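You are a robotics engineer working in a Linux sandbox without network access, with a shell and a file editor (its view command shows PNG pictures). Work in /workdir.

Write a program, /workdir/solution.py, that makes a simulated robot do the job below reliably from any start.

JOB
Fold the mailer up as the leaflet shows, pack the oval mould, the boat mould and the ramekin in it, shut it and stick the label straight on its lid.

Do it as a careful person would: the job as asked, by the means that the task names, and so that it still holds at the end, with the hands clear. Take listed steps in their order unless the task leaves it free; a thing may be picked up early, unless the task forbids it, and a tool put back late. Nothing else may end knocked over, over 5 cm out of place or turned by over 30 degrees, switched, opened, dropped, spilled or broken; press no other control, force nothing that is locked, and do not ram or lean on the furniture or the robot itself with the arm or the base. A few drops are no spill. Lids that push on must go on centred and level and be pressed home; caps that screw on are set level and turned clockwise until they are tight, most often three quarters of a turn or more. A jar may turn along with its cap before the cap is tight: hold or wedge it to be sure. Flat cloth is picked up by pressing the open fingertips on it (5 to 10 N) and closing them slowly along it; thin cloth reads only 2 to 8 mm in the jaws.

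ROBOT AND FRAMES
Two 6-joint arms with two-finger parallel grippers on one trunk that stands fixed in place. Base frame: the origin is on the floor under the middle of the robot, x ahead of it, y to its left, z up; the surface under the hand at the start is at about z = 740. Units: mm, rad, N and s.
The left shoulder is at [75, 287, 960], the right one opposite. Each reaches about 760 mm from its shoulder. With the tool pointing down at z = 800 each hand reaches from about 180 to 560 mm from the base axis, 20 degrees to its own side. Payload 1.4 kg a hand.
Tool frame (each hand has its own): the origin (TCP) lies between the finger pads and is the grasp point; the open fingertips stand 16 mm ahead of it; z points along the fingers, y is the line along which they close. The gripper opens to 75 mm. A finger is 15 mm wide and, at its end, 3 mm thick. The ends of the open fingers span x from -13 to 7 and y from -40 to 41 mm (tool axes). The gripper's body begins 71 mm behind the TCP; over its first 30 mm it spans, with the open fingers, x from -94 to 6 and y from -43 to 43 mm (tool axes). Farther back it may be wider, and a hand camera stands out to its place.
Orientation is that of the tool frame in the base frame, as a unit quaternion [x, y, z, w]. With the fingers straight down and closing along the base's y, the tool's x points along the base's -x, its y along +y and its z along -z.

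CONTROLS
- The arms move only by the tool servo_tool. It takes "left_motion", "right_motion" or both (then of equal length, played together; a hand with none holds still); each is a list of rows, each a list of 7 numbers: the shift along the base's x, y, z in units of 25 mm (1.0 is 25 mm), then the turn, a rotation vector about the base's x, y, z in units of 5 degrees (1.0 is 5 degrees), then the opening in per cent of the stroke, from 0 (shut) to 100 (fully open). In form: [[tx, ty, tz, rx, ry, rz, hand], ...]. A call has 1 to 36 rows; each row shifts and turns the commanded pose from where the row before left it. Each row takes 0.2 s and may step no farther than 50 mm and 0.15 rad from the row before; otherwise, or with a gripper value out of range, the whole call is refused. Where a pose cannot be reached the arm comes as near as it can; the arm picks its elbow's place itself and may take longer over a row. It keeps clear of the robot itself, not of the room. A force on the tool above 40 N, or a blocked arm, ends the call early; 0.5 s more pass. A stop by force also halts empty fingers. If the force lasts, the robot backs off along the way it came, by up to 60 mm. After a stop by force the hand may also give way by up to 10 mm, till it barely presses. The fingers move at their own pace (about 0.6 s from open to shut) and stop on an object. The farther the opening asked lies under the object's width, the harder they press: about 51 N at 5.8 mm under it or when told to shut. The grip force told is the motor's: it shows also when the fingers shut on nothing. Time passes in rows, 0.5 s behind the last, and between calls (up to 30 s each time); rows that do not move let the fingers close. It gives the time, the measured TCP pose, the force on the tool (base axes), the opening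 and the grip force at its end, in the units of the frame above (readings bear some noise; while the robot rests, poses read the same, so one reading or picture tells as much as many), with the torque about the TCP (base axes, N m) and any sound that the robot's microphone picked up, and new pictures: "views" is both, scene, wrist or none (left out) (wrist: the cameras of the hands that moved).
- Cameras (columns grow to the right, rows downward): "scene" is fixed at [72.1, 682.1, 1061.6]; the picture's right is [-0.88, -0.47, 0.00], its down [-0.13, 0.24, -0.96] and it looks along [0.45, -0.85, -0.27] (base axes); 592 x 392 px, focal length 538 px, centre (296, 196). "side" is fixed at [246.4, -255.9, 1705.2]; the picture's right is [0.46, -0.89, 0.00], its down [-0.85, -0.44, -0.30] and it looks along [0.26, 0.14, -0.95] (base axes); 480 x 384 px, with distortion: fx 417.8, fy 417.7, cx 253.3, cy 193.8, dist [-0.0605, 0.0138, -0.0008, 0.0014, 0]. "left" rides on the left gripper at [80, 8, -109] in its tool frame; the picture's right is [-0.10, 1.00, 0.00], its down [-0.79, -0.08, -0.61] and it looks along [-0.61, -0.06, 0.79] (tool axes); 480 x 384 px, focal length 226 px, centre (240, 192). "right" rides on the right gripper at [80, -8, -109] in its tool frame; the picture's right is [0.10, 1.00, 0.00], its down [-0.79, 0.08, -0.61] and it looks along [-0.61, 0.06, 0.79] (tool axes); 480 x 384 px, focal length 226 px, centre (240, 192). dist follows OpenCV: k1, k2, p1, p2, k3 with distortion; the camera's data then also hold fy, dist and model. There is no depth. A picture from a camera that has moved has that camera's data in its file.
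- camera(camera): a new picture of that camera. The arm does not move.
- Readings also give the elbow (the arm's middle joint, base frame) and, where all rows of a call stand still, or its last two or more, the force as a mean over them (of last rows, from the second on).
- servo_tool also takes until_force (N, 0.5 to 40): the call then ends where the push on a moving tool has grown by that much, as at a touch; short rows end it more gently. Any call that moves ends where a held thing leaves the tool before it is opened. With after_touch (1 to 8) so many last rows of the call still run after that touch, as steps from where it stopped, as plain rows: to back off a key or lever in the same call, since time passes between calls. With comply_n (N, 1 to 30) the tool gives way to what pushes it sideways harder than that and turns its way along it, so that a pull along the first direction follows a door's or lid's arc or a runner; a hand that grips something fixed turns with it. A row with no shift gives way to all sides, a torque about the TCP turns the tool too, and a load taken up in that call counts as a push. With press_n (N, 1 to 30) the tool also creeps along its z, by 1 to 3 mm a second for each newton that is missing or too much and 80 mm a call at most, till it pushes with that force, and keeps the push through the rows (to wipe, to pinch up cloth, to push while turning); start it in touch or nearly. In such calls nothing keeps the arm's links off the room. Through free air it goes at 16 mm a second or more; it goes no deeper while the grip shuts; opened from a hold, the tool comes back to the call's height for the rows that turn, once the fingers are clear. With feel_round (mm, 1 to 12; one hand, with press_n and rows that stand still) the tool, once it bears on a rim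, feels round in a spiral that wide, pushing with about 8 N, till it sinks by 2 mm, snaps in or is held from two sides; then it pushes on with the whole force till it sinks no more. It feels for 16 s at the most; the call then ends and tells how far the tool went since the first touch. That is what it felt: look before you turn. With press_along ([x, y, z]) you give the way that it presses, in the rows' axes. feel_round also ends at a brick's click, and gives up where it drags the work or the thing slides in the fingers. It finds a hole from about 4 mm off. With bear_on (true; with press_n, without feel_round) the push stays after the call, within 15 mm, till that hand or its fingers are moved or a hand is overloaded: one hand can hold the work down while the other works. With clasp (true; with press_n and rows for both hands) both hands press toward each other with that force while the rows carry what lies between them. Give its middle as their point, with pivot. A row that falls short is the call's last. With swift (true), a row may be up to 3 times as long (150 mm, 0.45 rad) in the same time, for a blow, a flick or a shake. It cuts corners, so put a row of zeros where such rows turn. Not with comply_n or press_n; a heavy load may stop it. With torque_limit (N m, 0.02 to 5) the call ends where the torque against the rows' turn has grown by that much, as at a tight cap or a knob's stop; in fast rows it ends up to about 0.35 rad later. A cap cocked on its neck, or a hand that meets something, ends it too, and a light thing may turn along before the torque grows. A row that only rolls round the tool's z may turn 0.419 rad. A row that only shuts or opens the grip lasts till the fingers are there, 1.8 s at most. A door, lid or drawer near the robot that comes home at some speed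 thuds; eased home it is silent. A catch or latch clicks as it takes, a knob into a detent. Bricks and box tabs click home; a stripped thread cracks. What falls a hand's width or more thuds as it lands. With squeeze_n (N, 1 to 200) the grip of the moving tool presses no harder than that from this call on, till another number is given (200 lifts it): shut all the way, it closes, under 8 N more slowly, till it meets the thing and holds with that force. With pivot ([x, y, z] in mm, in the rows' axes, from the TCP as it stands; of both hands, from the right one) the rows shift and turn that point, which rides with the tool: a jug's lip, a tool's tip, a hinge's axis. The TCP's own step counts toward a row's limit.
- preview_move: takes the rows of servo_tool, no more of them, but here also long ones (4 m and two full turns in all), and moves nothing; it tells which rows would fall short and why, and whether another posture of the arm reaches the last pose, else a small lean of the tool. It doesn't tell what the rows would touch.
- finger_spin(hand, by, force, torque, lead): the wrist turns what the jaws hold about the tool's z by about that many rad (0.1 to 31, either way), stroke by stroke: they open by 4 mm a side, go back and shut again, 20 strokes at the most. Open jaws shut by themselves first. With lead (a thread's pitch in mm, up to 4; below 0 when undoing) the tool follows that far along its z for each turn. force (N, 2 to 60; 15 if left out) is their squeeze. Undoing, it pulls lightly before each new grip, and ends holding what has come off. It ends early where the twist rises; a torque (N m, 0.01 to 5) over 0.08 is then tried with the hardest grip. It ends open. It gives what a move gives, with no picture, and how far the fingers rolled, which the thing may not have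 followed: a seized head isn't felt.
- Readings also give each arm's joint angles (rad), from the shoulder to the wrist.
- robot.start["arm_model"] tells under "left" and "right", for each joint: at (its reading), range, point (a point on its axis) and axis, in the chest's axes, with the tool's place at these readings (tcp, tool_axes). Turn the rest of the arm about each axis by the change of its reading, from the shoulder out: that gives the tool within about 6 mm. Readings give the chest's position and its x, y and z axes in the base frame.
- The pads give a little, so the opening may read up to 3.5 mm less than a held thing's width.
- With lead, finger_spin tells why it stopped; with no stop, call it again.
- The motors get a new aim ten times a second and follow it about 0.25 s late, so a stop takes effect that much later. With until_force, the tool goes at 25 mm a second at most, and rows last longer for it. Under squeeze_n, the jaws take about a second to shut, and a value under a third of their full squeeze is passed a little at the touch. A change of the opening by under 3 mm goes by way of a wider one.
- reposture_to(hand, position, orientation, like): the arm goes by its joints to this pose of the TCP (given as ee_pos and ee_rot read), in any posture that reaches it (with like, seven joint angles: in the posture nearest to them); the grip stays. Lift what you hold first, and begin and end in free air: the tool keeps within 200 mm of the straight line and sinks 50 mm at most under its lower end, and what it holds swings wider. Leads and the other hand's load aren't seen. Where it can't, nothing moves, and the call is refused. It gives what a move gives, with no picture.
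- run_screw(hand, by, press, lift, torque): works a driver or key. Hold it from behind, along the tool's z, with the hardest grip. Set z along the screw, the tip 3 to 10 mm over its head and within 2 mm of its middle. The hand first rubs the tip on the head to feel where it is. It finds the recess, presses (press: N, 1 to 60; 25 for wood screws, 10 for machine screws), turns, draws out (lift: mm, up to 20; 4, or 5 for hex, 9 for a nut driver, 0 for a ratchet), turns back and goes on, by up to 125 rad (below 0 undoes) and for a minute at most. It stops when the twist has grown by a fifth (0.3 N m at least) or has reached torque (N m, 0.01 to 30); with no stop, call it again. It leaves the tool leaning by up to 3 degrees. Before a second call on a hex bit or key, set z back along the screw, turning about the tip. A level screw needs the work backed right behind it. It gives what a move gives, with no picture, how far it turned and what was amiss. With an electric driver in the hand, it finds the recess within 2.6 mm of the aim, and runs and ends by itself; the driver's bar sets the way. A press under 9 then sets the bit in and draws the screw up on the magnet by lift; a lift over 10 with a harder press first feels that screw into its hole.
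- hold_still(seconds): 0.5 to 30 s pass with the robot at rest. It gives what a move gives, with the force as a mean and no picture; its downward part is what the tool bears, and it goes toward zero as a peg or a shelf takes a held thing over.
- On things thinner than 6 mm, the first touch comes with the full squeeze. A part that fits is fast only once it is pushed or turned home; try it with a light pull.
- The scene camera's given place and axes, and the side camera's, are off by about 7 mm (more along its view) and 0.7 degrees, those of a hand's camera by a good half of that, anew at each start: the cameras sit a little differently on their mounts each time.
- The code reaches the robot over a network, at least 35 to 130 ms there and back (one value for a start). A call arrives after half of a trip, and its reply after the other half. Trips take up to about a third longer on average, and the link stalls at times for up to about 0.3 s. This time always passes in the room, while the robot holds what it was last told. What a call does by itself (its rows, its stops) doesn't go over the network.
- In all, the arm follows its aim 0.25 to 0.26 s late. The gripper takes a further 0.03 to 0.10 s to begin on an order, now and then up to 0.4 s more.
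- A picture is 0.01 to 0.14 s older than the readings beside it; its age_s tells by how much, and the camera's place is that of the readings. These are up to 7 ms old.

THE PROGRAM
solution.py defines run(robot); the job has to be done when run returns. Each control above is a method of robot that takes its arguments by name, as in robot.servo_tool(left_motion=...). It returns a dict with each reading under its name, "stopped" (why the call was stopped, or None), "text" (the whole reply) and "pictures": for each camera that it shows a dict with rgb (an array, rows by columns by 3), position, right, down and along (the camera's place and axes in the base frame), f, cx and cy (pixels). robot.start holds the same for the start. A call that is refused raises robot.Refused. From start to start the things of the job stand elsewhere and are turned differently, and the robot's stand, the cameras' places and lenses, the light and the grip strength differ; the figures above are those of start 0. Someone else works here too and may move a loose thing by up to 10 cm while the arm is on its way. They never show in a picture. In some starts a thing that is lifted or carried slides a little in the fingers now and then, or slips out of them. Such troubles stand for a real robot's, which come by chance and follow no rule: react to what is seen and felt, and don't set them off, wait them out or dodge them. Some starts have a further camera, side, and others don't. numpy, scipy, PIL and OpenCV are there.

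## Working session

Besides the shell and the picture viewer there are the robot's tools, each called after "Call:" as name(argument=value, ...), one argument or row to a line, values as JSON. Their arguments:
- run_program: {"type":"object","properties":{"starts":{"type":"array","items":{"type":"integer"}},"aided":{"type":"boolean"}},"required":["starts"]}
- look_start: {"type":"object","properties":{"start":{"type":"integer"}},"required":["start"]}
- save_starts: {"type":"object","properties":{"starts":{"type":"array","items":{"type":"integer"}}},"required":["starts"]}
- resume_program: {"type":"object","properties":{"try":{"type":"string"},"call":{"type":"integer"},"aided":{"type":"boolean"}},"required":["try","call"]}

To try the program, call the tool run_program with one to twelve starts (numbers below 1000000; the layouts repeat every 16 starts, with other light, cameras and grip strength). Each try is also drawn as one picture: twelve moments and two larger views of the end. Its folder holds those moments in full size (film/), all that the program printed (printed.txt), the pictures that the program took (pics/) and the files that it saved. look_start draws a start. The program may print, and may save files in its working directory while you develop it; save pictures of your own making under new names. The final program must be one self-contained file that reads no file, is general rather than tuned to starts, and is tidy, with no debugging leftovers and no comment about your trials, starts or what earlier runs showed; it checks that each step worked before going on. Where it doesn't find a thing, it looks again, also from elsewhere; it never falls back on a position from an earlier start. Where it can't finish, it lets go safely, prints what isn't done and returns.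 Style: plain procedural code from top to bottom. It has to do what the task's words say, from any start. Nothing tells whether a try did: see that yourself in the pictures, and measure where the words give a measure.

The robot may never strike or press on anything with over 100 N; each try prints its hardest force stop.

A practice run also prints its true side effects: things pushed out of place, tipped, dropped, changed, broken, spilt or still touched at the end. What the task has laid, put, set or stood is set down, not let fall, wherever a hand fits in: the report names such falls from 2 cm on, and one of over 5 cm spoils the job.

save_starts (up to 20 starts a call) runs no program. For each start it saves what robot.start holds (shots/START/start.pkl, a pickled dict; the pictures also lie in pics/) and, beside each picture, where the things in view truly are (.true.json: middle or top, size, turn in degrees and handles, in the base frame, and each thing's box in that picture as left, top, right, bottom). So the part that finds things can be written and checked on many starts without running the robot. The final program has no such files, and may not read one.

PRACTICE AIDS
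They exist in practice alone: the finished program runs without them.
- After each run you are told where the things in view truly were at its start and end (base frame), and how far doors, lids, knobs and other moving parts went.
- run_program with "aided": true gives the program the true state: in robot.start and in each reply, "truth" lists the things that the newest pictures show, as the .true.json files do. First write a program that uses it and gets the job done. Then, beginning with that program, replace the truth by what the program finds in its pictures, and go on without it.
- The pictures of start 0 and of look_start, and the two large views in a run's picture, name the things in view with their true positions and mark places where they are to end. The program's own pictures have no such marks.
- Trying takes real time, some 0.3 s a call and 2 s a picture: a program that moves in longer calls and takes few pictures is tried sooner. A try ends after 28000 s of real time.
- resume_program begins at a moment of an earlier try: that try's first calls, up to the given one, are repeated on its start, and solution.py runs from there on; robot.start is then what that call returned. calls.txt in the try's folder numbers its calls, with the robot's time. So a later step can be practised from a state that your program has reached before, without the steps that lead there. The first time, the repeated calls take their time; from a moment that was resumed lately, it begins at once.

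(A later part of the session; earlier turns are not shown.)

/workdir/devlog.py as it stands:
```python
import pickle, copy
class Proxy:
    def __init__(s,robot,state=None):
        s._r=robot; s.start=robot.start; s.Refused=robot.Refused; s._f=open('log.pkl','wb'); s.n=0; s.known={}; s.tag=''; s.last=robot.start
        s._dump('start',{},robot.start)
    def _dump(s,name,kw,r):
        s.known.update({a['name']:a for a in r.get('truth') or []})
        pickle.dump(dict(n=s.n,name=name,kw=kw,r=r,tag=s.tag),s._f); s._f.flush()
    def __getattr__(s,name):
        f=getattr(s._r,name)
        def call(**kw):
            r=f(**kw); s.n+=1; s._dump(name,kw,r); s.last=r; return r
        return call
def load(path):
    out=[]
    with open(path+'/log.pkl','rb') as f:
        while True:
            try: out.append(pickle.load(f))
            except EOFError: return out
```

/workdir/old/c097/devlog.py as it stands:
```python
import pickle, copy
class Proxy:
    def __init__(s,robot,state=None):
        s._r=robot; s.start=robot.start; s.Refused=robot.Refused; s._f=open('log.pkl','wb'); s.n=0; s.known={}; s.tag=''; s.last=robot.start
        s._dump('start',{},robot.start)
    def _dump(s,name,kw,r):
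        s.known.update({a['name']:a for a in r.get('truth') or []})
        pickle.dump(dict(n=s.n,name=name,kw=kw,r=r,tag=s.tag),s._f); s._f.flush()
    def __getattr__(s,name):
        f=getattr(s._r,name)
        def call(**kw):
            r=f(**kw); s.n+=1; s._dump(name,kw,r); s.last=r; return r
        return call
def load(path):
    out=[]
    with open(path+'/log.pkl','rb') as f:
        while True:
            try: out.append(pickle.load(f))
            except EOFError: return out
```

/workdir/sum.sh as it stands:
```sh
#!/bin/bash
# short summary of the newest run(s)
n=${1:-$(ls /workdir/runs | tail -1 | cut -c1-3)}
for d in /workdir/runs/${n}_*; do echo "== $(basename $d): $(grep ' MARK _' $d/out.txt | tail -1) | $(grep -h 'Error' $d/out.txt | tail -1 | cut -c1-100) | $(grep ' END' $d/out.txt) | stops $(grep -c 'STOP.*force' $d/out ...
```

Call:
run_program(
  starts=[16,19,21,24,27,28,29,30],
  aided=true,
)

```text
start 16: the program ran to its end; ended at 1236 s after 709 calls; force stops 0; side effects: none; picture: runs/099_start16/film.png
truly, at the start (base frame, mm): mailer middle [385.0, -49.0, 741.0], turned -116.0 degrees; oval mould middle [408.0, -349.0, 749.0], turned 83.0 degrees; mailer inside top [389.0, -50.0, 743.0], turned -116.0 degrees; boat mould middle [366.0, 231.0, 748.0], turned 139.0 degrees; ramekin middle [589.0, 131.0, 751.0], turned 111.0 degrees; label middle [522.0, -366.0, 815.0], turned -82.0 degrees; mailer right wall top middle [319.0, -183.0, 741.0], turned to -0.0 degrees (shut 90.0, open 0.0); mailer right outer wall middle [333.0, -154.0, 741.0], turned to -0.0 degrees (shut 90.0, open 0.0); mailer right inner wall middle [305.0, -211.0, 741.0], turned to -0.0 degrees (shut 90.0, open 0.0); mailer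 right back ear middle [408.0, -180.0, 741.0], turned to 0.0 degrees (shut 90.0, open 0.0); mailer front wall middle [313.0, -13.0, 741.0], turned to 0.0 degrees (shut 90.0, open 0.0); mailer left front ear middle [362.0, 83.0, 741.0], turned to -0.0 degrees (shut 90.0, open 0.0); mailer right front ear middle [267.0, -110.0, 741.0], turned to -0.0 degrees (shut 90.0, open 0.0); mailer right lid wing middle [485.0, -208.0, 741.0], turned to 0.0 degrees (shut 90.0, open 0.0); mailer back wall middle [457.0, -85.0, 741.0], turned to -0.0 degrees (shut 90.0, open 0.0); mailer left outer wall middle [438.0, 57.0, 741.0], turned to -0.0 degrees (shut 90.0, open 0.0)
truly, at the end (base frame, mm): mailer middle [380.0, -7.0, 741.0], turned -85.0 degrees; oval mould middle [372.0, 41.0, 752.0], turned 99.0 degrees; mailer inside top [384.0, -7.0, 743.0], turned -85.0 degrees; boat mould middle [382.0, -57.0, 751.0], turned 88.0 degrees; ramekin middle [384.0, -14.0, 754.0], turned -1.0 degrees; label middle [376.0, -26.0, 799.0], turned -88.0 degrees; mailer right wall top middle [387.0, -92.0, 799.0], turned to 93.8 degrees (shut 90.0, open 0.0); mailer left wall top middle [373.0, 78.0, 799.0], turned to 94.9 degrees (shut 90.0, open 0.0); plain silver cup middle [318.0, 350.0, 753.0], turned -128.0 degrees; mailer right front ear middle [356.0, -94.0, 771.0], turned to 89.4 degrees (shut 90.0, open 0.0); mailer left front ear middle [342.0, 75.0, 771.0], turned to 89.4 degrees (shut 90.0, open 0.0); mailer left outer wall middle [373.0, 81.0, 771.0], turned to 89.5 degrees (shut 90.0, open 0.0); mailer right outer wall middle [387.0, -95.0, 771.0], turned to 89.5 degrees (shut 90.0, open 0.0); mailer left lid wing middle [375.0, 70.0, 776.0], turned to 89.6 degrees (shut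 90.0, open 0.0); mailer right lid wing middle [387.0, -83.0, 776.0], turned to 92.3 degrees (shut 90.0, open 0.0); mailer right inner wall middle [387.0, -88.0, 771.0], turned to 85.4 degrees (shut 90.0, open 0.0)
truly, parts that move: mailer right wall top turns from 90 (shut) to 0 (open) degrees: -0 at the start, -0 to 99.1 on the way, 93.8 at the end; mailer right outer wall turns from 90 (shut) to 0 (open) degrees: -0 at the start, -0 to 90.4 on the way, 89.5 at the end; mailer right inner wall turns from 90 (shut) to 0 (open) degrees: -0 at the start, -0.1 to 107.7 on the way, 85.4 at the end; mailer right back ear turns from 90 (shut) to 0 (open) degrees: 0 at the start, -77.1 to 172 on the way, 89.5 at the end; mailer front wall turns from 90 (shut) to 0 (open) degrees: 0 at the start, 0 to 161.6 on the way, 85.2 at the end; mailer left front ear turns from 90 (shut) to 0 (open) degrees: -0 at the start, -78.8 to 164.6 on the way, 89.4 at the end; mailer right front ear turns from 90 (shut) to 0 (open) degrees: -0 at the start, -78.8 to 165.4 on the way, 89.4 at the end; mailer right lid wing turns from 90 (shut) to 0 (open) degrees: 0 at the start, 0 to 172 on the way, 92.3 at the end

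start 19: the program ran to its end; ended at 463 s after 259 calls; force stops 0; side effects: sb box left side is still touched; picture: runs/099_start19/film.png
truly, at the start (base frame, mm): mailer middle [403.0, -59.0, 741.0], turned -123.0 degrees; oval mould middle [344.0, -502.0, 749.0], turned 21.0 degrees; mailer inside top [406.0, -61.0, 743.0], turned -123.0 degrees; boat mould middle [375.0, 155.0, 748.0], turned -144.0 degrees; ramekin middle [597.0, 59.0, 751.0], turned 32.0 degrees; label middle [503.0, -471.0, 815.0], turned -82.0 degrees; plain silver cup middle [318.0, 400.0, 753.0], turned -154.0 degrees; plain silver cup middle [318.0, 325.0, 753.0], turned -141.0 degrees; plain silver cup middle [318.0, 475.0, 753.0], turned -167.0 degrees; fluted gold cup middle [394.0, 400.0, 753.0], turned -154.0 degrees; fluted gold cup middle [394.0, 325.0, 753.0], turned -141.0 degrees; fluted gold cup middle [394.0, 475.0, 753.0], turned -167.0 degrees; plain silver cup middle [318.0, 250.0, 753.0], turned -128.0 degrees; mailer right inner wall middle [304.0, -210.0, 741.0], turned to -0.0 degrees (shut 90.0, open 0.0); mailer right wall top middle [321.0, -184.0, 741.0], turned to -0.0 degrees (shut 90.0, open 0.0); fluted gold cup middle [394.0, 250.0, 753.0], turned -128.0 degrees
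truly, at the end (base frame, mm): mailer middle [405.0, -40.0, 742.0], turned -89.0 degrees; oval mould middle [344.0, -502.0, 749.0], turned 21.0 degrees; mailer inside top [409.0, -40.0, 743.0], turned -89.0 degrees; boat mould middle [633.0, 143.0, 748.0], turned -56.0 degrees; ramekin middle [548.0, 165.0, 751.0], turned -14.0 degrees; label middle [503.0, -471.0, 815.0], turned -82.0 degrees; mailer left wall top middle [402.0, 110.0, 741.0], turned to 1.6 degrees (shut 90.0, open 0.0); mailer left inner wall middle [402.0, 141.0, 742.0], turned to -0.1 degrees (shut 90.0, open 0.0); mailer left outer wall middle [403.0, 77.0, 741.0], turned to -0.2 degrees (shut 90.0, open 0.0); mailer left front ear middle [335.0, 61.0, 768.0], turned to -38.0 degrees (shut 90.0, open 0.0); mailer left back ear middle [480.0, 68.0, 752.0], turned to -1.2 degrees (shut 90.0, open 0.0); fluted gold cup middle [394.0, 250.0, 753.0], turned -128.0 degrees; mailer right inner wall middle [408.0, -222.0, 742.0], turned to -0.1 degrees (shut 90.0, open 0.0); mailer right wall top middle [407.0, -190.0, 742.0], turned to -0.0 degrees (shut 90.0, open 0.0); mailer front wall middle [351.0, -41.0, 770.0], turned to 84.7 degrees (shut 90.0, open 0.0); plain silver cup middle [318.0, 250.0, 753.0], turned -128.0 degrees
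truly, parts that move: mailer right inner wall turns from 90 (shut) to 0 (open) degrees: -0 at the start, -0.2 to -0 on the way, -0.1 at the end; mailer right wall top turns from 90 (shut) to 0 (open) degrees: -0 at the start, -0 to 0.4 on the way, -0 at the end; mailer right outer wall turns from 90 (shut) to 0 (open) degrees: -0 at the start, -0 to 1 on the way, 0.1 at the end; mailer left front ear turns from 90 (shut) to 0 (open) degrees: -0 at the start, -77.3 to -0 on the way, -38 at the end; mailer right front ear turns from 90 (shut) to 0 (open) degrees: -0 at the start, -77.3 to 0.1 on the way, -38.1 at the end; mailer right back ear turns from 90 (shut) to 0 (open) degrees: 0 at the start, 0 to 0.2 on the way, 0.2 at the end; mailer front wall turns from 90 (shut) to 0 (open) degrees: 0 at the start, 0 to 161 on the way, 84.7 at the end; mailer right lid wing turns from 90 (shut) to 0 (open) degrees: 0 at the start, 0 to 0.2 on the way, 0.1 at the end

start 21: the program ran to its end; ended at 1146 s after 637 calls; force stops 0; side effects: none; picture: runs/099_start21/film.png
truly, at the start (base frame, mm): mailer middle [389.0, -88.0, 741.0], turned -85.0 degrees; oval mould middle [327.0, -413.0, 749.0], turned -169.0 degrees; mailer inside top [393.0, -88.0, 743.0], turned -85.0 degrees; boat mould middle [542.0, 178.0, 748.0], turned 101.0 degrees; ramekin middle [571.0, 95.0, 751.0], turned 87.0 degrees; label middle [509.0, -400.0, 815.0], turned -118.0 degrees; plain silver cup middle [318.0, 375.0, 753.0], turned -141.0 degrees; plain silver cup middle [318.0, 450.0, 753.0], turned -154.0 degrees; mailer right front ear middle [319.0, -202.0, 741.0], turned to -0.0 degrees (shut 90.0, open 0.0); mailer right wall top middle [401.0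, -237.0, 741.0], turned to -0.0 degrees (shut 90.0, open 0.0); mailer right outer wall middle [399.0, -205.0, 741.0], turned to -0.0 degrees (shut 90.0, open 0.0); fluted gold cup middle [394.0, 375.0, 753.0], turned -141.0 degrees; fluted gold cup middle [394.0, 450.0, 753.0], turned -154.0 degrees; plain silver cup middle [318.0, 300.0, 753.0], turned -128.0 degrees; mailer right inner wall middle [404.0, -269.0, 741.0], turned to -0.0 degrees (shut 90.0, open 0.0); plain silver cup middle [318.0, 525.0, 753.0], turned -167.0 degrees
truly, at the end (base frame, mm): mailer middle [370.0, -37.0, 741.0], turned -87.0 degrees; oval mould middle [374.0, -6.0, 767.0], turned -104.0 degrees; mailer inside top [374.0, -37.0, 743.0], turned -87.0 degrees; boat mould middle [374.0, -88.0, 751.0], turned 85.0 degrees; ramekin middle [379.0, -44.0, 754.0], turned -61.0 degrees; label middle [509.0, -400.0, 815.0], turned -118.0 degrees; mailer left wall top middle [366.0, 48.0, 799.0], turned to 94.1 degrees (shut 90.0, open 0.0); mailer left outer wall middle [366.0, 51.0, 771.0], turned to 89.5 degrees (shut 90.0, open 0.0); mailer left front ear middle [335.0, 46.0, 771.0], turned to 89.4 degrees (shut 90.0, open 0.0); mailer left inner wall middle [366.0, 44.0, 771.0], turned to 85.2 degrees (shut 90.0, open 0.0); mailer left lid wing middle [368.0, 39.0, 776.0], turned to 92.1 degrees (shut 90.0, open 0.0); mailer left back ear middle [395.0, 49.0, 769.0], turned to 89.5 degrees (shut 90.0, open 0.0); plain silver cup middle [318.0, 300.0, 753.0], turned -128.0 degrees; fluted gold cup middle [394.0, 300.0, 753.0], turned -128.0 degrees; mailer lid middle [371.0, -37.0, 797.0], turned to 91.1 degrees (shut 90.0, open 0.0); label feeder middle [549.0, -421.0, 777.0], turned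 -118.0 degrees
truly, parts that move: mailer right front ear turns from 90 (shut) to 0 (open) degrees: -0 at the start, -74.8 to 164.9 on the way, 89.4 at the end; mailer right wall top turns from 90 (shut) to 0 (open) degrees: -0 at the start, -0 to 98.5 on the way, 88.4 at the end; mailer right outer wall turns from 90 (shut) to 0 (open) degrees: -0 at the start, -0 to 90.4 on the way, 89.5 at the end; mailer right inner wall turns from 90 (shut) to 0 (open) degrees: -0 at the start, -0 to 108.9 on the way, 90.9 at the end; mailer left inner wall turns from 90 (shut) to 0 (open) degrees: -0 at the start, -0.1 to 108.3 on the way, 85.2 at the end; mailer left wall top turns from 90 (shut) to 0 (open) degrees: -0 at the start, -0 to 97.9 on the way, 94.1 at the end; mailer left front ear turns from 90 (shut) to 0 (open) degrees: -0 at the start, -74.8 to 163.8 on the way, 89.4 at the end; mailer front wall turns from 90 (shut) to 0 (open) degrees: 0 at the start, 0 to 160.2 on the way, 86.1 at the end

start 24: the program ran to its end; ended at 1360 s after 834 calls; force stops 1, the hardest at 40 N; side effects: none; picture: runs/099_start24/film.png
truly, at the start (base frame, mm): mailer middle [275.0, -117.0, 741.0], turned -90.0 degrees; oval mould middle [281.0, -426.0, 749.0], turned -66.0 degrees; mailer inside top [279.0, -117.0, 743.0], turned -90.0 degrees; boat mould middle [511.0, 170.0, 748.0], turned 128.0 degrees; ramekin middle [419.0, 116.0, 751.0], turned -2.0 degrees; label middle [448.0, -364.0, 815.0], turned -71.0 degrees; plain silver cup middle [268.0, 375.0, 753.0], turned -141.0 degrees; fluted gold cup middle [344.0, 375.0, 753.0], turned -141.0 degrees; plain silver cup middle [268.0, 450.0, 753.0], turned -154.0 degrees; fluted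 gold cup middle [344.0, 450.0, 753.0], turned -154.0 degrees; mailer right inner wall middle [276.0, -298.0, 741.0], turned to -0.0 degrees (shut 90.0, open 0.0); plain silver cup middle [268.0, 300.0, 753.0], turned -128.0 degrees; mailer right wall top middle [276.0, -267.0, 741.0], turned to -0.0 degrees (shut 90.0, open 0.0); fluted gold cup middle [344.0, 300.0, 753.0], turned -128.0 degrees; mailer right outer wall middle [276.0, -234.0, 741.0], turned to -0.0 degrees (shut 90.0, open 0.0); mailer right back ear middle [355.0, -224.0, 741.0], turned to 0.0 degrees (shut 90.0, open 0.0)
truly, at the end (base frame, mm): mailer middle [476.0, -207.0, 741.0], turned -76.0 degrees; oval mould middle [455.0, -159.0, 752.0], turned -69.0 degrees; mailer inside top [479.0, -206.0, 743.0], turned -76.0 degrees; boat mould middle [477.0, -254.0, 751.0], turned 84.0 degrees; ramekin middle [488.0, -199.0, 754.0], turned -134.0 degrees; label middle [451.0, -369.0, 815.0], turned -76.0 degrees; mailer tuck flap middle [436.0, -217.0, 857.0], turned to 65.1 degrees (shut 90.0, open 0.0); mailer right lid wing middle [499.0, -280.0, 818.0], turned to 92.2 degrees (shut 90.0, open 0.0); mailer right wall top middle [497.0, -290.0, 800.0], turned to 81.7 degrees (shut 90.0, open 0.0); mailer front wall middle [426.0, -220.0, 770.0], turned to 91.2 degrees (shut 90.0, open 0.0); mailer lid middle [494.0, -203.0, 833.0], turned to 52.0 degrees (shut 90.0, open 0.0); mailer right inner wall middle [496.0, -286.0, 772.0], turned to 97.5 degrees (shut 90.0, open 0.0); mailer right outer wall middle [497.0, -293.0, 771.0], turned to 89.6 degrees (shut 90.0, open 0.0); mailer left lid wing middle [461.0, -132.0, 818.0], turned to 92.6 degrees (shut 90.0, open 0.0); mailer left wall top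 middle [454.0, -125.0, 800.0], turned to 89.9 degrees (shut 90.0, open 0.0); label feeder middle [495.0, -358.0, 777.0], turned -76.0 degrees
truly, parts that move: mailer right inner wall turns from 90 (shut) to 0 (open) degrees: -0 at the start, -0 to 109.2 on the way, 97.5 at the end; mailer right wall top turns from 90 (shut) to 0 (open) degrees: -0 at the start, -0 to 98.6 on the way, 81.7 at the end; mailer right outer wall turns from 90 (shut) to 0 (open) degrees: -0 at the start, -0 to 90.4 on the way, 89.6 at the end; mailer right back ear turns from 90 (shut) to 0 (open) degrees: 0 at the start, -67.1 to 172 on the way, 89.5 at the end; mailer left inner wall turns from 90 (shut) to 0 (open) degrees: -0 at the start, -0.1 to 108.6 on the way, 89.4 at the end; mailer left outer wall turns from 90 (shut) to 0 (open) degrees: -0 at the start, -0.2 to 90.5 on the way, 89.5 at the end; mailer front wall turns from 90 (shut) to 0 (open) degrees: -0 at the start, -0 to 160.1 on the way, 91.2 at the end; mailer back wall turns from 90 (shut) to 0 (open) degrees: -0 at the start, -0 to 160.6 on the way, 91.3 at the end

start 27: the program ran to its end; ended at 600 s after 339 calls; force stops 2, the hardest at 40 N; side effects: sb box front is still touched; picture: runs/099_start27/film.png
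truly, at the start (base frame, mm): mailer middle [427.0, -25.0, 741.0], turned -90.0 degrees; oval mould middle [450.0, -374.0, 749.0], turned -26.0 degrees; mailer inside top [431.0, -25.0, 743.0], turned -90.0 degrees; boat mould middle [470.0, 304.0, 748.0], turned 167.0 degrees; ramekin middle [577.0, 300.0, 751.0], turned 129.0 degrees; label middle [524.0, -355.0, 815.0], turned -90.0 degrees; mailer left front ear middle [348.0, 83.0, 741.0], turned to -0.0 degrees (shut 90.0, open 0.0); mailer left outer wall middle [427.0, 93.0, 741.0], turned to -0.0 degrees (shut 90.0, open 0.0); mailer front wall middle [347.0, -24.0, 741.0], turned to -0.0 degrees (shut 90.0, open 0.0); mailer left wall top middle [427.0, 125.0, 741.0], turned to -0.0 degrees (shut 90.0, open 0.0); mailer left inner wall middle [427.0, 157.0, 741.0], turned to -0.0 degrees (shut 90.0, open 0.0); mailer left back ear middle [506.0, 83.0, 741.0], turned to 0.0 degrees (shut 90.0, open 0.0); mailer right front ear middle [348.0, -132.0, 741.0], turned to -0.0 degrees (shut 90.0, open 0.0); mailer back wall middle [508.0, -25.0, 741.0], turned to -0.0 degrees (shut 90.0, open 0.0); mailer right outer wall middle [427.0, -142.0, 741.0], turned to -0.0 degrees (shut 90.0, open 0.0); mailer right wall top middle [427.0, -174.0, 741.0], turned to -0.0 degrees (shut 90.0, open 0.0)
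truly, at the end (base frame, mm): mailer middle [384.0, 10.0, 742.0], turned -88.0 degrees; oval mould middle [450.0, -374.0, 749.0], turned -26.0 degrees; mailer inside top [388.0, 10.0, 744.0], turned -88.0 degrees; boat mould middle [470.0, 304.0, 748.0], turned 167.0 degrees; ramekin middle [577.0, 300.0, 751.0], turned 129.0 degrees; label middle [524.0, -355.0, 815.0], turned -90.0 degrees; mailer right front ear middle [356.0, -77.0, 772.0], turned to 86.4 degrees (shut 90.0, open 0.0); mailer left inner wall middle [380.0, 116.0, 802.0], turned to 71.7 degrees (shut 90.0, open 0.0); mailer front wall middle [330.0, 9.0, 771.0], turned to 86.8 degrees (shut 90.0, open 0.0); mailer left lid wing middle [455.0, 111.0, 847.0], turned to 0.2 degrees (shut 90.0, open 0.0); mailer left wall top middle [379.0, 140.0, 786.0], turned to 36.3 degrees (shut 90.0, open 0.0); mailer left front ear middle [350.0, 95.0, 770.0], turned to 87.1 degrees (shut 90.0, open 0.0); mailer left back ear middle [416.0, 98.0, 773.0], turned to 86.6 degrees (shut 90.0, open 0.0); mailer right outer wall middle [388.0, -107.0, 745.0], turned to 2.6 degrees (shut 90.0, open 0.0); mailer right back ear middle [422.0, -73.0, 775.0], turned to 90.4 degrees (shut 90.0, open 0.0); mailer left outer wall middle [380.0, 119.0, 762.0], turned to 45.1 degrees (shut 90.0, open 0.0)
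truly, parts that move: mailer left front ear turns from 90 (shut) to 0 (open) degrees: -0 at the start, -78.9 to 164.8 on the way, 87.1 at the end; mailer left outer wall turns from 90 (shut) to 0 (open) degrees: -0 at the start, -0.2 to 90.5 on the way, 45.1 at the end; mailer front wall turns from 90 (shut) to 0 (open) degrees: -0 at the start, -0 to 161.7 on the way, 86.8 at the end; mailer left wall top turns from 90 (shut) to 0 (open) degrees: -0 at the start, -0 to 69.9 on the way, 36.3 at the end; mailer left inner wall turns from 90 (shut) to 0 (open) degrees: -0 at the start, -0.1 to 123.9 on the way, 71.7 at the end; mailer left back ear turns from 90 (shut) to 0 (open) degrees: 0 at the start, -6.3 to 172 on the way, 86.6 at the end; mailer right front ear turns from 90 (shut) to 0 (open) degrees: -0 at the start, -78.9 to 164 on the way, 86.4 at the end; mailer back wall turns from 90 (shut) to 0 (open) degrees: -0 at the start, -0 to 139.2 on the way, 79.8 at the end

start 28: the program ran to its end; ended at 1273 s after 762 calls; force stops 0; side effects: none; picture: runs/099_start28/film.png
truly, at the start (base frame, mm): mailer middle [437.0, 12.0, 741.0], turned -60.0 degrees; oval mould middle [419.0, -245.0, 749.0], turned -64.0 degrees; mailer inside top [440.0, 14.0, 743.0], turned -60.0 degrees; boat mould middle [356.0, 181.0, 751.0], turned 27.0 degrees; ramekin middle [585.0, 287.0, 751.0], turned -96.0 degrees; label middle [516.0, -356.0, 815.0], turned -82.0 degrees; mailer left inner wall middle [347.0, 169.0, 741.0], turned to 0.0 degrees (shut 90.0, open 0.0); mailer left wall top middle [363.0, 142.0, 741.0], turned to -0.0 degrees (shut 90.0, open 0.0); mailer left outer wall middle [379.0, 114.0, 741.0], turned to -0.0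 degrees (shut 90.0, open 0.0); mailer left front ear middle [315.0, 66.0, 742.0], turned to -0.0 degrees (shut 90.0, open 0.0); mailer left back ear middle [452.0, 144.0, 741.0], turned to 0.0 degrees (shut 90.0, open 0.0); mailer right front ear middle [422.0, -121.0, 741.0], turned to -0.0 degrees (shut 90.0, open 0.0); mailer front wall middle [367.0, -28.0, 741.0], turned to -0.0 degrees (shut 90.0, open 0.0); mailer back wall middle [507.0, 52.0, 741.0], turned to -0.0 degrees (shut 90.0, open 0.0); mailer left lid wing middle [527.0, 176.0, 741.0], turned to 0.0 degrees (shut 90.0, open 0.0); mailer right outer wall middle [495.0, -90.0, 741.0], turned to -0.0 degrees (shut 90.0, open 0.0)
truly, at the end (base frame, mm): mailer middle [374.0, 12.0, 741.0], turned -94.0 degrees; oval mould middle [372.0, 60.0, 752.0], turned -86.0 degrees; mailer inside top [378.0, 12.0, 743.0], turned -94.0 degrees; boat mould middle [367.0, -46.0, 751.0], turned 79.0 degrees; ramekin middle [387.0, 10.0, 754.0], turned 177.0 degrees; label middle [374.0, -9.0, 800.0], turned -98.0 degrees; mailer left wall top middle [380.0, 97.0, 799.0], turned to 94.8 degrees (shut 90.0, open 0.0); mailer left front ear middle [350.0, 99.0, 770.0], turned to 89.4 degrees (shut 90.0, open 0.0); mailer left outer wall middle [381.0, 100.0, 771.0], turned to 89.5 degrees (shut 90.0, open 0.0); mailer left lid wing middle [380.0, 88.0, 777.0], turned to 92.1 degrees (shut 90.0, open 0.0); mailer left inner wall middle [380.0, 93.0, 771.0], turned to 84.4 degrees (shut 90.0, open 0.0); mailer left back ear middle [409.0, 95.0, 769.0], turned to 89.5 degrees (shut 90.0, open 0.0); mailer right wall top middle [368.0, -73.0, 799.0], turned to 93.7 degrees (shut 90.0, open 0.0); mailer right outer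 wall middle [368.0, -76.0, 771.0], turned to 89.5 degrees (shut 90.0, open 0.0); mailer right lid wing middle [369.0, -65.0, 777.0], turned to 89.7 degrees (shut 90.0, open 0.0); mailer right inner wall middle [369.0, -69.0, 771.0], turned to 85.6 degrees (shut 90.0, open 0.0)
truly, parts that move: mailer left inner wall turns from 90 (shut) to 0 (open) degrees: 0 at the start, 0 to 102.8 on the way, 84.4 at the end; mailer left wall top turns from 90 (shut) to 0 (open) degrees: -0 at the start, -0 to 99.2 on the way, 94.8 at the end; mailer left outer wall turns from 90 (shut) to 0 (open) degrees: -0 at the start, -0.2 to 90.4 on the way, 89.5 at the end; mailer left front ear turns from 90 (shut) to 0 (open) degrees: -0 at the start, -78.9 to 164 on the way, 89.4 at the end; mailer left back ear turns from 90 (shut) to 0 (open) degrees: 0 at the start, -42.6 to 172 on the way, 89.5 at the end; mailer right front ear turns from 90 (shut) to 0 (open) degrees: -0 at the start, -78.9 to 165.3 on the way, 89.4 at the end; mailer front wall turns from 90 (shut) to 0 (open) degrees: -0 at the start, -0 to 161.4 on the way, 86.4 at the end; mailer back wall turns from 90 (shut) to 0 (open) degrees: -0 at the start, -0 to 162.6 on the way, 91.3 at the end

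start 29: the program ran to its end; ended at 1210 s after 706 calls; force stops 0; side effects: none; picture: runs/099_start29/film.png
truly, at the start (base frame, mm): mailer middle [347.0, 46.0, 741.0], turned -83.0 degrees; oval mould middle [323.0, -254.0, 749.0], turned 2.0 degrees; mailer inside top [351.0, 47.0, 743.0], turned -83.0 degrees; boat mould middle [601.0, 220.0, 748.0], turned -169.0 degrees; ramekin middle [408.0, 311.0, 751.0], turned -78.0 degrees; label middle [470.0, -311.0, 815.0], turned -69.0 degrees; mailer left outer wall middle [332.0, 163.0, 741.0], turned to -0.0 degrees (shut 90.0, open 0.0); mailer left front ear middle [254.0, 143.0, 741.0], turned to -0.0 degrees (shut 90.0, open 0.0); mailer left wall top middle [328.0, 195.0, 741.0], turned to -0.0 degrees (shut 90.0, open 0.0); mailer front wall middle [267.0, 36.0, 741.0], turned to 0.0 degrees (shut 90.0, open 0.0); mailer left back ear middle [411.0, 163.0, 741.0], turned to 0.0 degrees (shut 90.0, open 0.0); mailer left inner wall middle [324.0, 226.0, 741.0], turned to -0.0 degrees (shut 90.0, open 0.0); mailer back wall middle [427.0, 56.0, 741.0], turned to -0.0 degrees (shut 90.0, open 0.0); mailer right front ear middle [282.0, -70.0, 741.0], turned to -0.0 degrees (shut 90.0, open 0.0); mailer right wall top middle [366.0, -102.0, 741.0], turned to -0.0 degrees (shut 90.0, open 0.0); mailer right inner wall middle [370.0, -134.0, 741.0], turned to -0.0 degrees (shut 90.0, open 0.0)
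truly, at the end (base frame, mm): mailer middle [384.0, 9.0, 741.0], turned -90.0 degrees; oval mould middle [385.0, 58.0, 752.0], turned -89.0 degrees; boat mould middle [382.0, -42.0, 751.0], turned -97.0 degrees; ramekin middle [393.0, -1.0, 754.0], turned 179.0 degrees; label middle [470.0, -311.0, 815.0], turned -69.0 degrees; mailer left wall top middle [385.0, 94.0, 799.0], turned to 94.0 degrees (shut 90.0, open 0.0); mailer left outer wall middle [385.0, 97.0, 771.0], turned to 89.5 degrees (shut 90.0, open 0.0); mailer left front ear middle [353.0, 94.0, 771.0], turned to 89.4 degrees (shut 90.0, open 0.0); mailer left lid wing middle [386.0, 86.0, 776.0], turned to 89.0 degrees (shut 90.0, open 0.0); mailer left inner wall middle [385.0, 90.0, 771.0], turned to 85.3 degrees (shut 90.0, open 0.0); mailer left back ear middle [413.0, 94.0, 769.0], turned to 89.5 degrees (shut 90.0, open 0.0); mailer lid middle [384.0, 9.0, 797.0], turned to 91.2 degrees (shut 90.0, open 0.0); label feeder middle [512.0, -295.0, 777.0], turned -69.0 degrees; mailer tuck flap middle [335.0, 9.0, 770.0], turned to 88.2 degrees (shut 90.0, open 0.0); mailer front wall middle [330.0, 9.0, 770.0], turned to 85.0 degrees (shut 90.0, open 0.0); fluted gold cup middle [394.0, 400.0, 753.0], turned -128.0 degrees
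truly, parts that move: mailer left outer wall turns from 90 (shut) to 0 (open) degrees: -0 at the start, -0.2 to 90.5 on the way, 89.5 at the end; mailer left front ear turns from 90 (shut) to 0 (open) degrees: -0 at the start, -78.9 to 164.3 on the way, 89.4 at the end; mailer left wall top turns from 90 (shut) to 0 (open) degrees: -0 at the start, -0 to 98.4 on the way, 94 at the end; mailer front wall turns from 90 (shut) to 0 (open) degrees: 0 at the start, 0 to 161.5 on the way, 85 at the end; mailer left back ear turns from 90 (shut) to 0 (open) degrees: 0 at the start, -36.8 to 172 on the way, 89.5 at the end; mailer left inner wall turns from 90 (shut) to 0 (open) degrees: -0 at the start, -0.1 to 108.2 on the way, 85.3 at the end; mailer back wall turns from 90 (shut) to 0 (open) degrees: -0 at the start, -0 to 162.2 on the way, 91.3 at the end; mailer right front ear turns from 90 (shut) to 0 (open) degrees: -0 at the start, -78.9 to 165.1 on the way, 89.4 at the end

start 30: the program ran to its end; ended at 372 s after 222 calls; force stops 0; side effects: sb box left side is still touched; picture: runs/099_start30/film.png
truly, at the start (base frame, mm): mailer middle [436.0, -7.0, 741.0], turned -84.0 degrees; oval mould middle [444.0, -297.0, 749.0], turned -34.0 degrees; mailer inside top [440.0, -7.0, 743.0], turned -84.0 degrees; boat mould middle [524.0, 210.0, 748.0], turned -6.0 degrees; ramekin middle [393.0, 255.0, 751.0], turned 132.0 degrees; label middle [542.0, -271.0, 815.0], turned -78.0 degrees; mailer left front ear middle [347.0, 92.0, 741.0], turned to -0.0 degrees (shut 90.0, open 0.0); mailer right front ear middle [368.0, -121.0, 741.0], turned to -0.0 degrees (shut 90.0, open 0.0); mailer left wall top middle [422.0, 142.0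, 741.0], turned to -0.0 degrees (shut 90.0, open 0.0); mailer left inner wall middle [419.0, 174.0, 741.0], turned to -0.0 degrees (shut 90.0, open 0.0); mailer left outer wall middle [425.0, 110.0, 741.0], turned to -0.0 degrees (shut 90.0, open 0.0); mailer front wall middle [356.0, -15.0, 741.0], turned to 0.0 degrees (shut 90.0, open 0.0); mailer right outer wall middle [447.0, -124.0, 741.0], turned to -0.0 degrees (shut 90.0, open 0.0); mailer right wall top middle [450.0, -156.0, 741.0], turned to -0.0 degrees (shut 90.0, open 0.0); mailer right inner wall middle [453.0, -187.0, 741.0], turned to -0.0 degrees (shut 90.0, open 0.0); mailer left back ear middle [504.0, 108.0, 741.0], turned to 0.0 degrees (shut 90.0, open 0.0)
truly, at the end (base frame, mm): mailer middle [396.0, 58.0, 742.0], turned -89.0 degrees; oval mould middle [444.0, -297.0, 749.0], turned -34.0 degrees; mailer inside top [400.0, 58.0, 743.0], turned -89.0 degrees; boat mould middle [497.0, 256.0, 748.0], turned 153.0 degrees; ramekin middle [454.0, 307.0, 751.0], turned 48.0 degrees; label middle [542.0, -271.0, 815.0], turned -78.0 degrees; mailer left wall top middle [393.0, 208.0, 742.0], turned to 1.2 degrees (shut 90.0, open 0.0); mailer left inner wall middle [392.0, 240.0, 742.0], turned to -0.1 degrees (shut 90.0, open 0.0); mailer left outer wall middle [394.0, 176.0, 741.0], turned to -0.0 degrees (shut 90.0, open 0.0); mailer left front ear middle [328.0, 159.0, 769.0], turned to -37.9 degrees (shut 90.0, open 0.0); mailer left back ear middle [457.0, 163.0, 770.0], turned to -36.1 degrees (shut 90.0, open 0.0); mailer right lid wing middle [448.0, -39.0, 850.0], turned to -0.0 degrees (shut 90.0, open 0.0); mailer left lid wing middle [443.0, 157.0, 850.0], turned to -0.0 degrees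 (shut 90.0, open 0.0); mailer front wall middle [344.0, 57.0, 770.0], turned to 89.1 degrees (shut 90.0, open 0.0); mailer back wall middle [446.0, 59.0, 771.0], turned to 92.4 degrees (shut 90.0, open 0.0); mailer right back ear middle [462.0, -43.0, 770.0], turned to -36.0 degrees (shut 90.0, open 0.0)
truly, parts that move: mailer left front ear turns from 90 (shut) to 0 (open) degrees: -0 at the start, -76.7 to -0 on the way, -37.9 at the end; mailer right front ear turns from 90 (shut) to 0 (open) degrees: -0 at the start, -76.7 to 0.1 on the way, -38 at the end; mailer left wall top turns from 90 (shut) to 0 (open) degrees: -0 at the start, -0 to 2.1 on the way, 1.2 at the end; mailer left inner wall turns from 90 (shut) to 0 (open) degrees: -0 at the start, -0.1 to -0 on the way, -0.1 at the end; mailer left outer wall turns from 90 (shut) to 0 (open) degrees: -0 at the start, -0.2 to 1.7 on the way, -0 at the end; mailer front wall turns from 90 (shut) to 0 (open) degrees: 0 at the start, 0 to 160.8 on the way, 89.1 at the end; mailer right outer wall turns from 90 (shut) to 0 (open) degrees: -0 at the start, -0 to 1.2 on the way, 0 at the end; mailer right wall top turns from 90 (shut) to 0 (open) degrees: -0 at the start, -0 to 0.4 on the way, 0.4 at the end
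```

```bash
cd /workdir; ./sum.sh 099; cat > rd.sh <<'EOF'
#!/bin/bash
# rd.sh run_dir from_mark [lines]
awk "/MARK $2/{f=1} f" /workdir/runs/$1/out.txt | grep -v 'swing\|creep\|File\|\^\^\|^    \|NOTE\|NEAR' | sed 's/ @\[.*//' | cut -c1-${W:-150} | head -${3:-400}
EOF
chmod +x rd.sh; ./rd.sh 099_start19 front; echo; ./rd.sh 099_start30 front
```

```text
== 099_start16: 706 MARK _stick_label |  | 709 END real 1477 cpu 92 sim None | stops 0 notes 0
== 099_start19: 171 MARK _prefold | RuntimeError: the back wall does not stay up | 259 END real 455 cpu 44 sim 463.2 | stops 0 notes 0
== 099_start21: 631 MARK _shut_lid | RuntimeError: the label is not to be seen | 637 END real 1383 cpu 81 sim None | stops 0 notes 0
== 099_start24: 657 MARK _fold_wings | RuntimeError: the fingers miss the front wall | 834 END real 1671 cpu 100 sim 1360.0 | stops 1 notes 0
== 099_start27: 262 MARK _fold_ears | RuntimeError: the left side wall does not latch | 339 END real 735 cpu 43 sim 600.3 | stops 2 notes 0
== 099_start28: 759 MARK _stick_label |  | 762 END real 1525 cpu 91 sim None | stops 0 notes 0
== 099_start29: 697 MARK _shut_lid | RuntimeError: the label is not to be seen | 706 END real 1504 cpu 90 sim None | stops 0 notes 3
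== 099_start30: 186 MARK _fold_walls | RuntimeError: the fingers miss the front wall | 222 END real 394 cpu 36 sim 372.2 | stops 0 notes 0
202 MARK front
203 by [226.6  86.   49. ] 
204 lid [-64.8  56.  126.4] Ltop=2 front=85
206 (array([11.4, 37.4, 46.2]), array([0., 0., 0.])) [ 0.1 43.7 40. ] back=23
207 (array([11.4, 37.4, 46.2]), array([0.7, 0. , 1.3])) [ 5.5 41.4 40.6] 
208 (array([11.4, 37.4, 46.2]), array([1. , 0. , 2.5])) [ 7.4 39.1 44.1] 
209 (array([21.1, 35.2, 36.1]), array([1.2, 0. , 2.9])) [19.6 36.  37.6] 
210 more [16.9 35.  30.4] [-2.5 43.1 21.3] N 7.5 lag -13.0 
211 more [13.2 35.  25.3] [-1.8 43.1 16.7] N 5.4 lag -11.1 
212 more [10.9 35.  21.1] [ 2.2 40.5 14.6] N 4.0 lag -7.7 
213 more [ 9.3 35.  17.5] [ 0.5 40.9  9.3] N 3.9 lag -9.2 
214 more [ 8.3 35.  14.5] [ 1.3 40.4  7.6] N 3.2 lag -7.5 
215 back 
216 off 
220 obs right 0.61 moved [ 1.4 -3.3] 0.9 err [-0.8 -1.4] 0.6  back=25 bearL=-35 bearR=-30
222 by [224.   86.6  46.6] 
223 lid [-64.4  56.7 126.3] 
225 (array([11.4, 37.4, 46.2]), array([0., 0., 0.])) [ 1.4 43.2 39.1] 
226 (array([11.4, 37.4, 46.2]), array([0.6, 0. , 1.6])) [ 9.1 39.9 42.9] 
227 (array([11.4, 37.4, 46.2]), array([0.6, 0. , 2.3])) [ 9.5 38.5 44.2] 
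228 (array([21.1, 35.2, 36.1]), array([0.7, 0. , 2.7])) [18.  36.7 37.7] 
229 more [16.9 35.  30.4] [-5.1 45.4 20. ] N 7.5 lag -14.9 
230 more [13.2 35.  25.3] [ 0.8 42.7 16. ] N 4.7 lag -11.1 
231 more [10.9 35.  21.1] [ 3.1 41.3 12.6] N 3.4 lag -9.4 
232 more [ 9.3 35.  17.5] [ 4.3 39.8 10.4] N 2.7 lag -7.6 
233 more [ 8.3 35.  14.5] [ 4.4 39.7  8.2] N 2.6 lag -6.6 
234 back 
235 off 
239 obs right 0.55 moved [ 0.1 -1.2] 0.0 err [-1.6 -2.6] 0.7  back=25 bearL=-35 bearR=-31
241 by [224.5  85.9  44.9] 
242 lid [-65.   56.6 124.8] 
244 (array([11.4, 37.4, 46.2]), array([0., 0., 0.])) [ 0.3 42.5 41.1] 
245 (array([11.4, 37.4, 46.2]), array([0.7, 0. , 1. ])) [ 8.3 39.1 42.4] 
246 (array([11.4, 37.4, 46.2]), array([0.8, 0. , 1.9])) [ 9.  37.4 43. ] 
247 (array([21.1, 35.2, 36.1]), array([0.9, 0. , 2.6])) [19.6 35.5 38.7] 
248 more [16.9 35.  30.4] [-4.4 45.  20.5] N 7.5 lag -14.2 
249 more [13.2 35.  25.3] [ 0.5 41.6 16.9] N 4.9 lag -10.4 
250 more [10.9 35.  21.1] [ 0.6 41.4 11.7] N 3.9 lag -10.7 
251 more [ 9.3 35.  17.5] [ 3.2 40.  10.3] N 2.7 lag -7.8 
252 more [ 8.3 35.  14.5] [ 4.5 38.4  9.7] N 2.6 lag -5.1 
253 back 
254 off 
258 obs right 0.56 moved [ 0.  -1.2] -0.1 err [-1.6 -3.7] 0.6  back=25 bearL=-35 bearR=-31
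259 Traceback (most recent call last):
RuntimeError: the back wall does not stay up

259 MARK end
259 END real 455 cpu 44 sim 463.2

160 MARK front
161 by [224.4  86.5  52.5] 
162 lid [-58.3  53.4 129.2] Ltop=2 lid=7
164 (array([11.4, 37.4, 46.2]), array([0., 0., 0.])) [ 9.5 37.2 50. ] Lbear=-3 back=137 front=83 lid=4
165 (array([11.4, 37.4, 46.2]), array([ 0.2,  0. , -0.7])) [ 9.4 38.  48. ] 
166 (array([21.1, 35.2, 36.1]), array([ 0.4,  0. , -1.1])) [17.4 37.  41.6] Lbear=-5 Rbear=-5 lid=2
167 (array([21.1, 35.2, 36.1]), array([ 0.9,  0. , -2.2])) [15.8 37.1 39.5] Lbear=-7 Rbear=-7 back=140
168 (array([21.1, 35.2, 36.1]), array([ 1.4,  0. , -2.9])) [15.2 37.8 38.1] Lbear=-9 Rbear=-9
169 more [16.9 35.  30.4] [12.6 37.2 36.9] N 7.5 lag 4.0 Lbear=-14 Rbear=-14 back=143
170 more [16.9 35.  30.4] [12.1 37.7 36.5] N 8.6 lag 3.5 Lbear=-16 Rbear=-16
171 more [16.9 35.  30.4] [11.2 37.1 35.8] N 9.5 lag 2.7 
172 more [13.2 35.  25.3] [ 9.4 37.7 33.1] N 12.7 lag 6.0 Lbear=-22 Rbear=-22 back=147
173 more [13.2 35.  25.3] [ 8.8 37.9 32.9] N 14.3 lag 5.7 Lbear=-25 Rbear=-25
174 more [13.2 35.  25.3] [ 7.7 37.7 31.7] N 15.8 lag 4.4 Lbear=-27 Rbear=-27
175 more [10.9 35.  21.1] [ 6.1 38.1 29.1] N 19.4 lag 6.5 Lbear=-31 Rbear=-31 back=150
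176 more [10.9 35.  21.1] [ 5.4 38.8 28. ] N 21.1 lag 5.3 Lbear=-38 Rbear=-38 lid=-0
177 more [10.9 35.  21.1] [ 3.8 39.5 25.2] N 22.5 lag 2.5 Lbear=-45 Rbear=-45 back=154 lid=-4
178 more [ 9.3 35.  17.5] [ 1.9 40.4 20.8] N 25.6 lag 2.1 Rbear=-57 back=157 front=80 lid=-9
179 more [ 8.3 35.  14.5] [-1.2 41.3 12.3] N 26.5 lag -3.3 Rbear=-74 back=162 lid=-18
180 back Lbear=-36 back=94 lid=-2
181 off 
185 obs right 0.78 moved [ 0.9 -7.6] 0.6 err [-1.7 -4.7] 1.0  back=94 bearL=-35 bearR=-35
186 MARK back
186 MARK _fold_walls
192 grip [-12.9  12.3  94.8] 0.0 
197 obs right 0.86 moved [-2.2 -0.2] -0.4 err [-3.9 -4.9] 0.6 
204 grip [-24.1  26.6  77.3] 0.0 
209 obs right 0.82 moved [ 0.8 -0.4] 0.3 err [-3.1 -5.3] 0.9 
216 grip [-31.8  40.8  69. ] 0.0 front=89
221 obs right 0.79 moved [ 5.  -1.2] 1.9 err [-3.3 -6.4] 0.8 
222 Traceback (most recent call last):
RuntimeError: the fingers miss the front wall

222 MARK end
222 END real 394 cpu 36 sim 372.2
```

```bash
cd /workdir && cat t11.py mont.py; ./rd.sh 099_start19 straight 45; grep -n 'NEAR\|NOTE' runs/099_start19/out.txt | cut -c1-150 | tail; grep -n 'NEAR\|NOTE\|UNRE\|CLIP' runs/099_start30/out.txt | cut -c1-150 | tail
```

```text
import devlog,sys,numpy as np,dev
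np.set_printoptions(precision=1,suppress=True,linewidth=200)
L=devlog.load('runs/'+sys.argv[1]); h=sys.argv[2]; names=sys.argv[5:]
for e in L[int(sys.argv[3]):int(sys.argv[4])+1]:
    r=e['r']; t={dev.short(a['name']):a.get('now',a.get('centre')) for a in r.get('truth') or []}
    print(e['n'],e['name'][:5],len(e['kw'].get(h+'_motion',[])),r.get(h+'_ee_pos'),r.get(h+'_ft_force'),r.get(h+'_width'),r.get(h+'_grip_force'),(r.get('stopped') or '')[:40],*[f'{n}={t[n]}' for n in names if n in t])
import sys, cv2, numpy as np
def mont(files, out, cols=4, scale=1.0, labels=True):
    ims=[]
    for f in files:
        im=cv2.imread(f)
        if im is None: im=np.zeros((384,480,3),np.uint8)
        im=cv2.resize(im,None,fx=scale,fy=scale,interpolation=cv2.INTER_CUBIC if scale>1 else cv2.INTER_AREA)
        if labels: cv2.putText(im,'/'.join(f.split('/')[-3:]).replace('pics/','').replace('.png',''),(3,14),0,0.45,(0,255,255),1)
        ims.append(im)
    h=max(i.shape[0] for i in ims); w=max(i.shape[1] for i in ims)
    rows=(len(ims)+cols-1)//cols
    M=np.zeros((rows*h,cols*w,3),np.uint8)
    for k,i in enumerate(ims):
        M[k//cols*h:k//cols*h+i.shape[0],k%cols*w:k%cols*w+i.shape[1]]=i
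    cv2.imwrite(out,M)
if __name__=='__main__':
    mont(sys.argv[4:],sys.argv[1],int(sys.argv[2]),float(sys.argv[3]))
130 MARK straight
138 up [-68.3  15.4  73.7] front=0.7 back=0.2 lid=0.2 
143 touch [-113.    24.7    3.9] front=0.7 back=0.1 lid=0.2 
144 on [-55.1  17.8  86.2] front=0.1 back=0.5 lid=0.4 
145 pinch [ -1.   23.4 128. ] 0.0 front=0.1 back=0.5 lid=0.4 
150 blank [1.8 1.5] -2.1
150 MARK straight
160 up [-95.   28.5  63. ] front=6.1 back=19.5 lid=0.4 back=20 front=6
166 touch [-114.1   27.8    4.4] front=1.2 back=4.5 lid=0.4 back=4 front=1
167 on [-73.8  23.   82. ] front=6.0 back=32.3 lid=0.5 back=32 front=6
168 pinch [ -5.4  22.6 127.4] 2.5 front=7.7 back=63.3 lid=0.5 back=63 front=8
170 down [-54.8  20.   40.4] front=64.7 back~58.6 lid~0.5 front=65
171 MARK pre
171 MARK _prefold
175 obs right 0.89 moved [-2.5 -0.6] 1.6 err [-2.6 -3.3] 0.3  front=68 back=26
183 more 118 r 44 N 4.5 [-7.7, 4.1, 3.1] back=27 front=115
184 more 126 r 45 N 4.5 [-8.4, 4.3, 4.1] front=124
185 more 135 r 45 N 4.5 [-6.4, 4.2, 2.9] front=134
186 more 138 r 46 N 4.5 [-8.4, 4.9, 7.3] Lfear=-4 Rfear=-4 front=137
187 more 141 r 45 N 4.5 [-8.8, 4.6, 9.0] Lfear=-8 Rfear=-8 front=139
188 more 143 r 46 N 7.5 [-9.8, 5.3, 11.1] Lfear=-13 Rfear=-13 front=141
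189 more 144 r 45 N 10.5 [-11.7, 5.6, 14.2] Lfear=-18 Rfear=-18 front=143
190 more 145 r 45 N 13.5 [-10.5, 3.4, 16.7] Lfear=-25 Rfear=-25 front=146
191 more 147 r 45 N 16.5 [-11.1, 3.7, 18.1] Lfear=-34 Rfear=-34 front=149
192 more 155 r 44 N 19.5 [-8.8, 1.3, 16.8] Lfear=-72 Rfear=-72 front=160
193 more 157 r 44 N 19.5 [-10.0, 3.1, 21.9] Lfear=-77 Rfear=-77
194 off Lfear=-38 Rfear=-38 front=80
198 obs left 0.77 moved [2.4 4.1] -1.6 err [-2.2  0.9] -0.3  front=80 fearL=-41 fearR=-36
202 MARK front
203 by [226.6  86.   49. ] 
204 lid [-64.8  56.  126.4] Ltop=2 front=85
206 (array([11.4, 37.4, 46.2]), array([0., 0., 0.])) [ 0.1 43.7 40. ] back=23
207 (array([11.4, 37.4, 46.2]), array([0.7, 0. , 1.3])) [ 5.5 41.4 40.6] 
208 (array([11.4, 37.4, 46.2]), array([1. , 0. , 2.5])) [ 7.4 39.1 44.1] 
209 (array([21.1, 35.2, 36.1]), array([1.2, 0. , 2.9])) [19.6 36.  37.6] 
210 more [16.9 35.  30.4] [-2.5 43.1 21.3] N 7.5 lag -13.0 
211 more [13.2 35.  25.3] [-1.8 43.1 16.7] N 5.4 lag -11.1 
212 more [10.9 35.  21.1] [ 2.2 40.5 14.6] N 4.0 lag -7.7 
213 more [ 9.3 35.  17.5] [ 0.5 40.9  9.3] N 3.9 lag -9.2 
214 more [ 8.3 35.  14.5] [ 1.3 40.4  7.6] N 3.2 lag -7.5 
215 back 
216 off 
220 obs right 0.61 moved [ 1.4 -3.3] 0.9 err [-0.8 -1.4] 0.6  back=25 bearL=-35 bearR=-30
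222 by [224.   86.6  46.6] 
223 lid [-64.4  56.7 126.3] 
86:202 NEAR right {'leaflet': 2}
88:203 NEAR right {'leaflet': -3}
102:221 NEAR right {'leaflet': -2}
104:222 NEAR right {'leaflet': -6}
118:240 NEAR right {'leaflet': -2}
120:241 NEAR right {'leaflet': -6}
```

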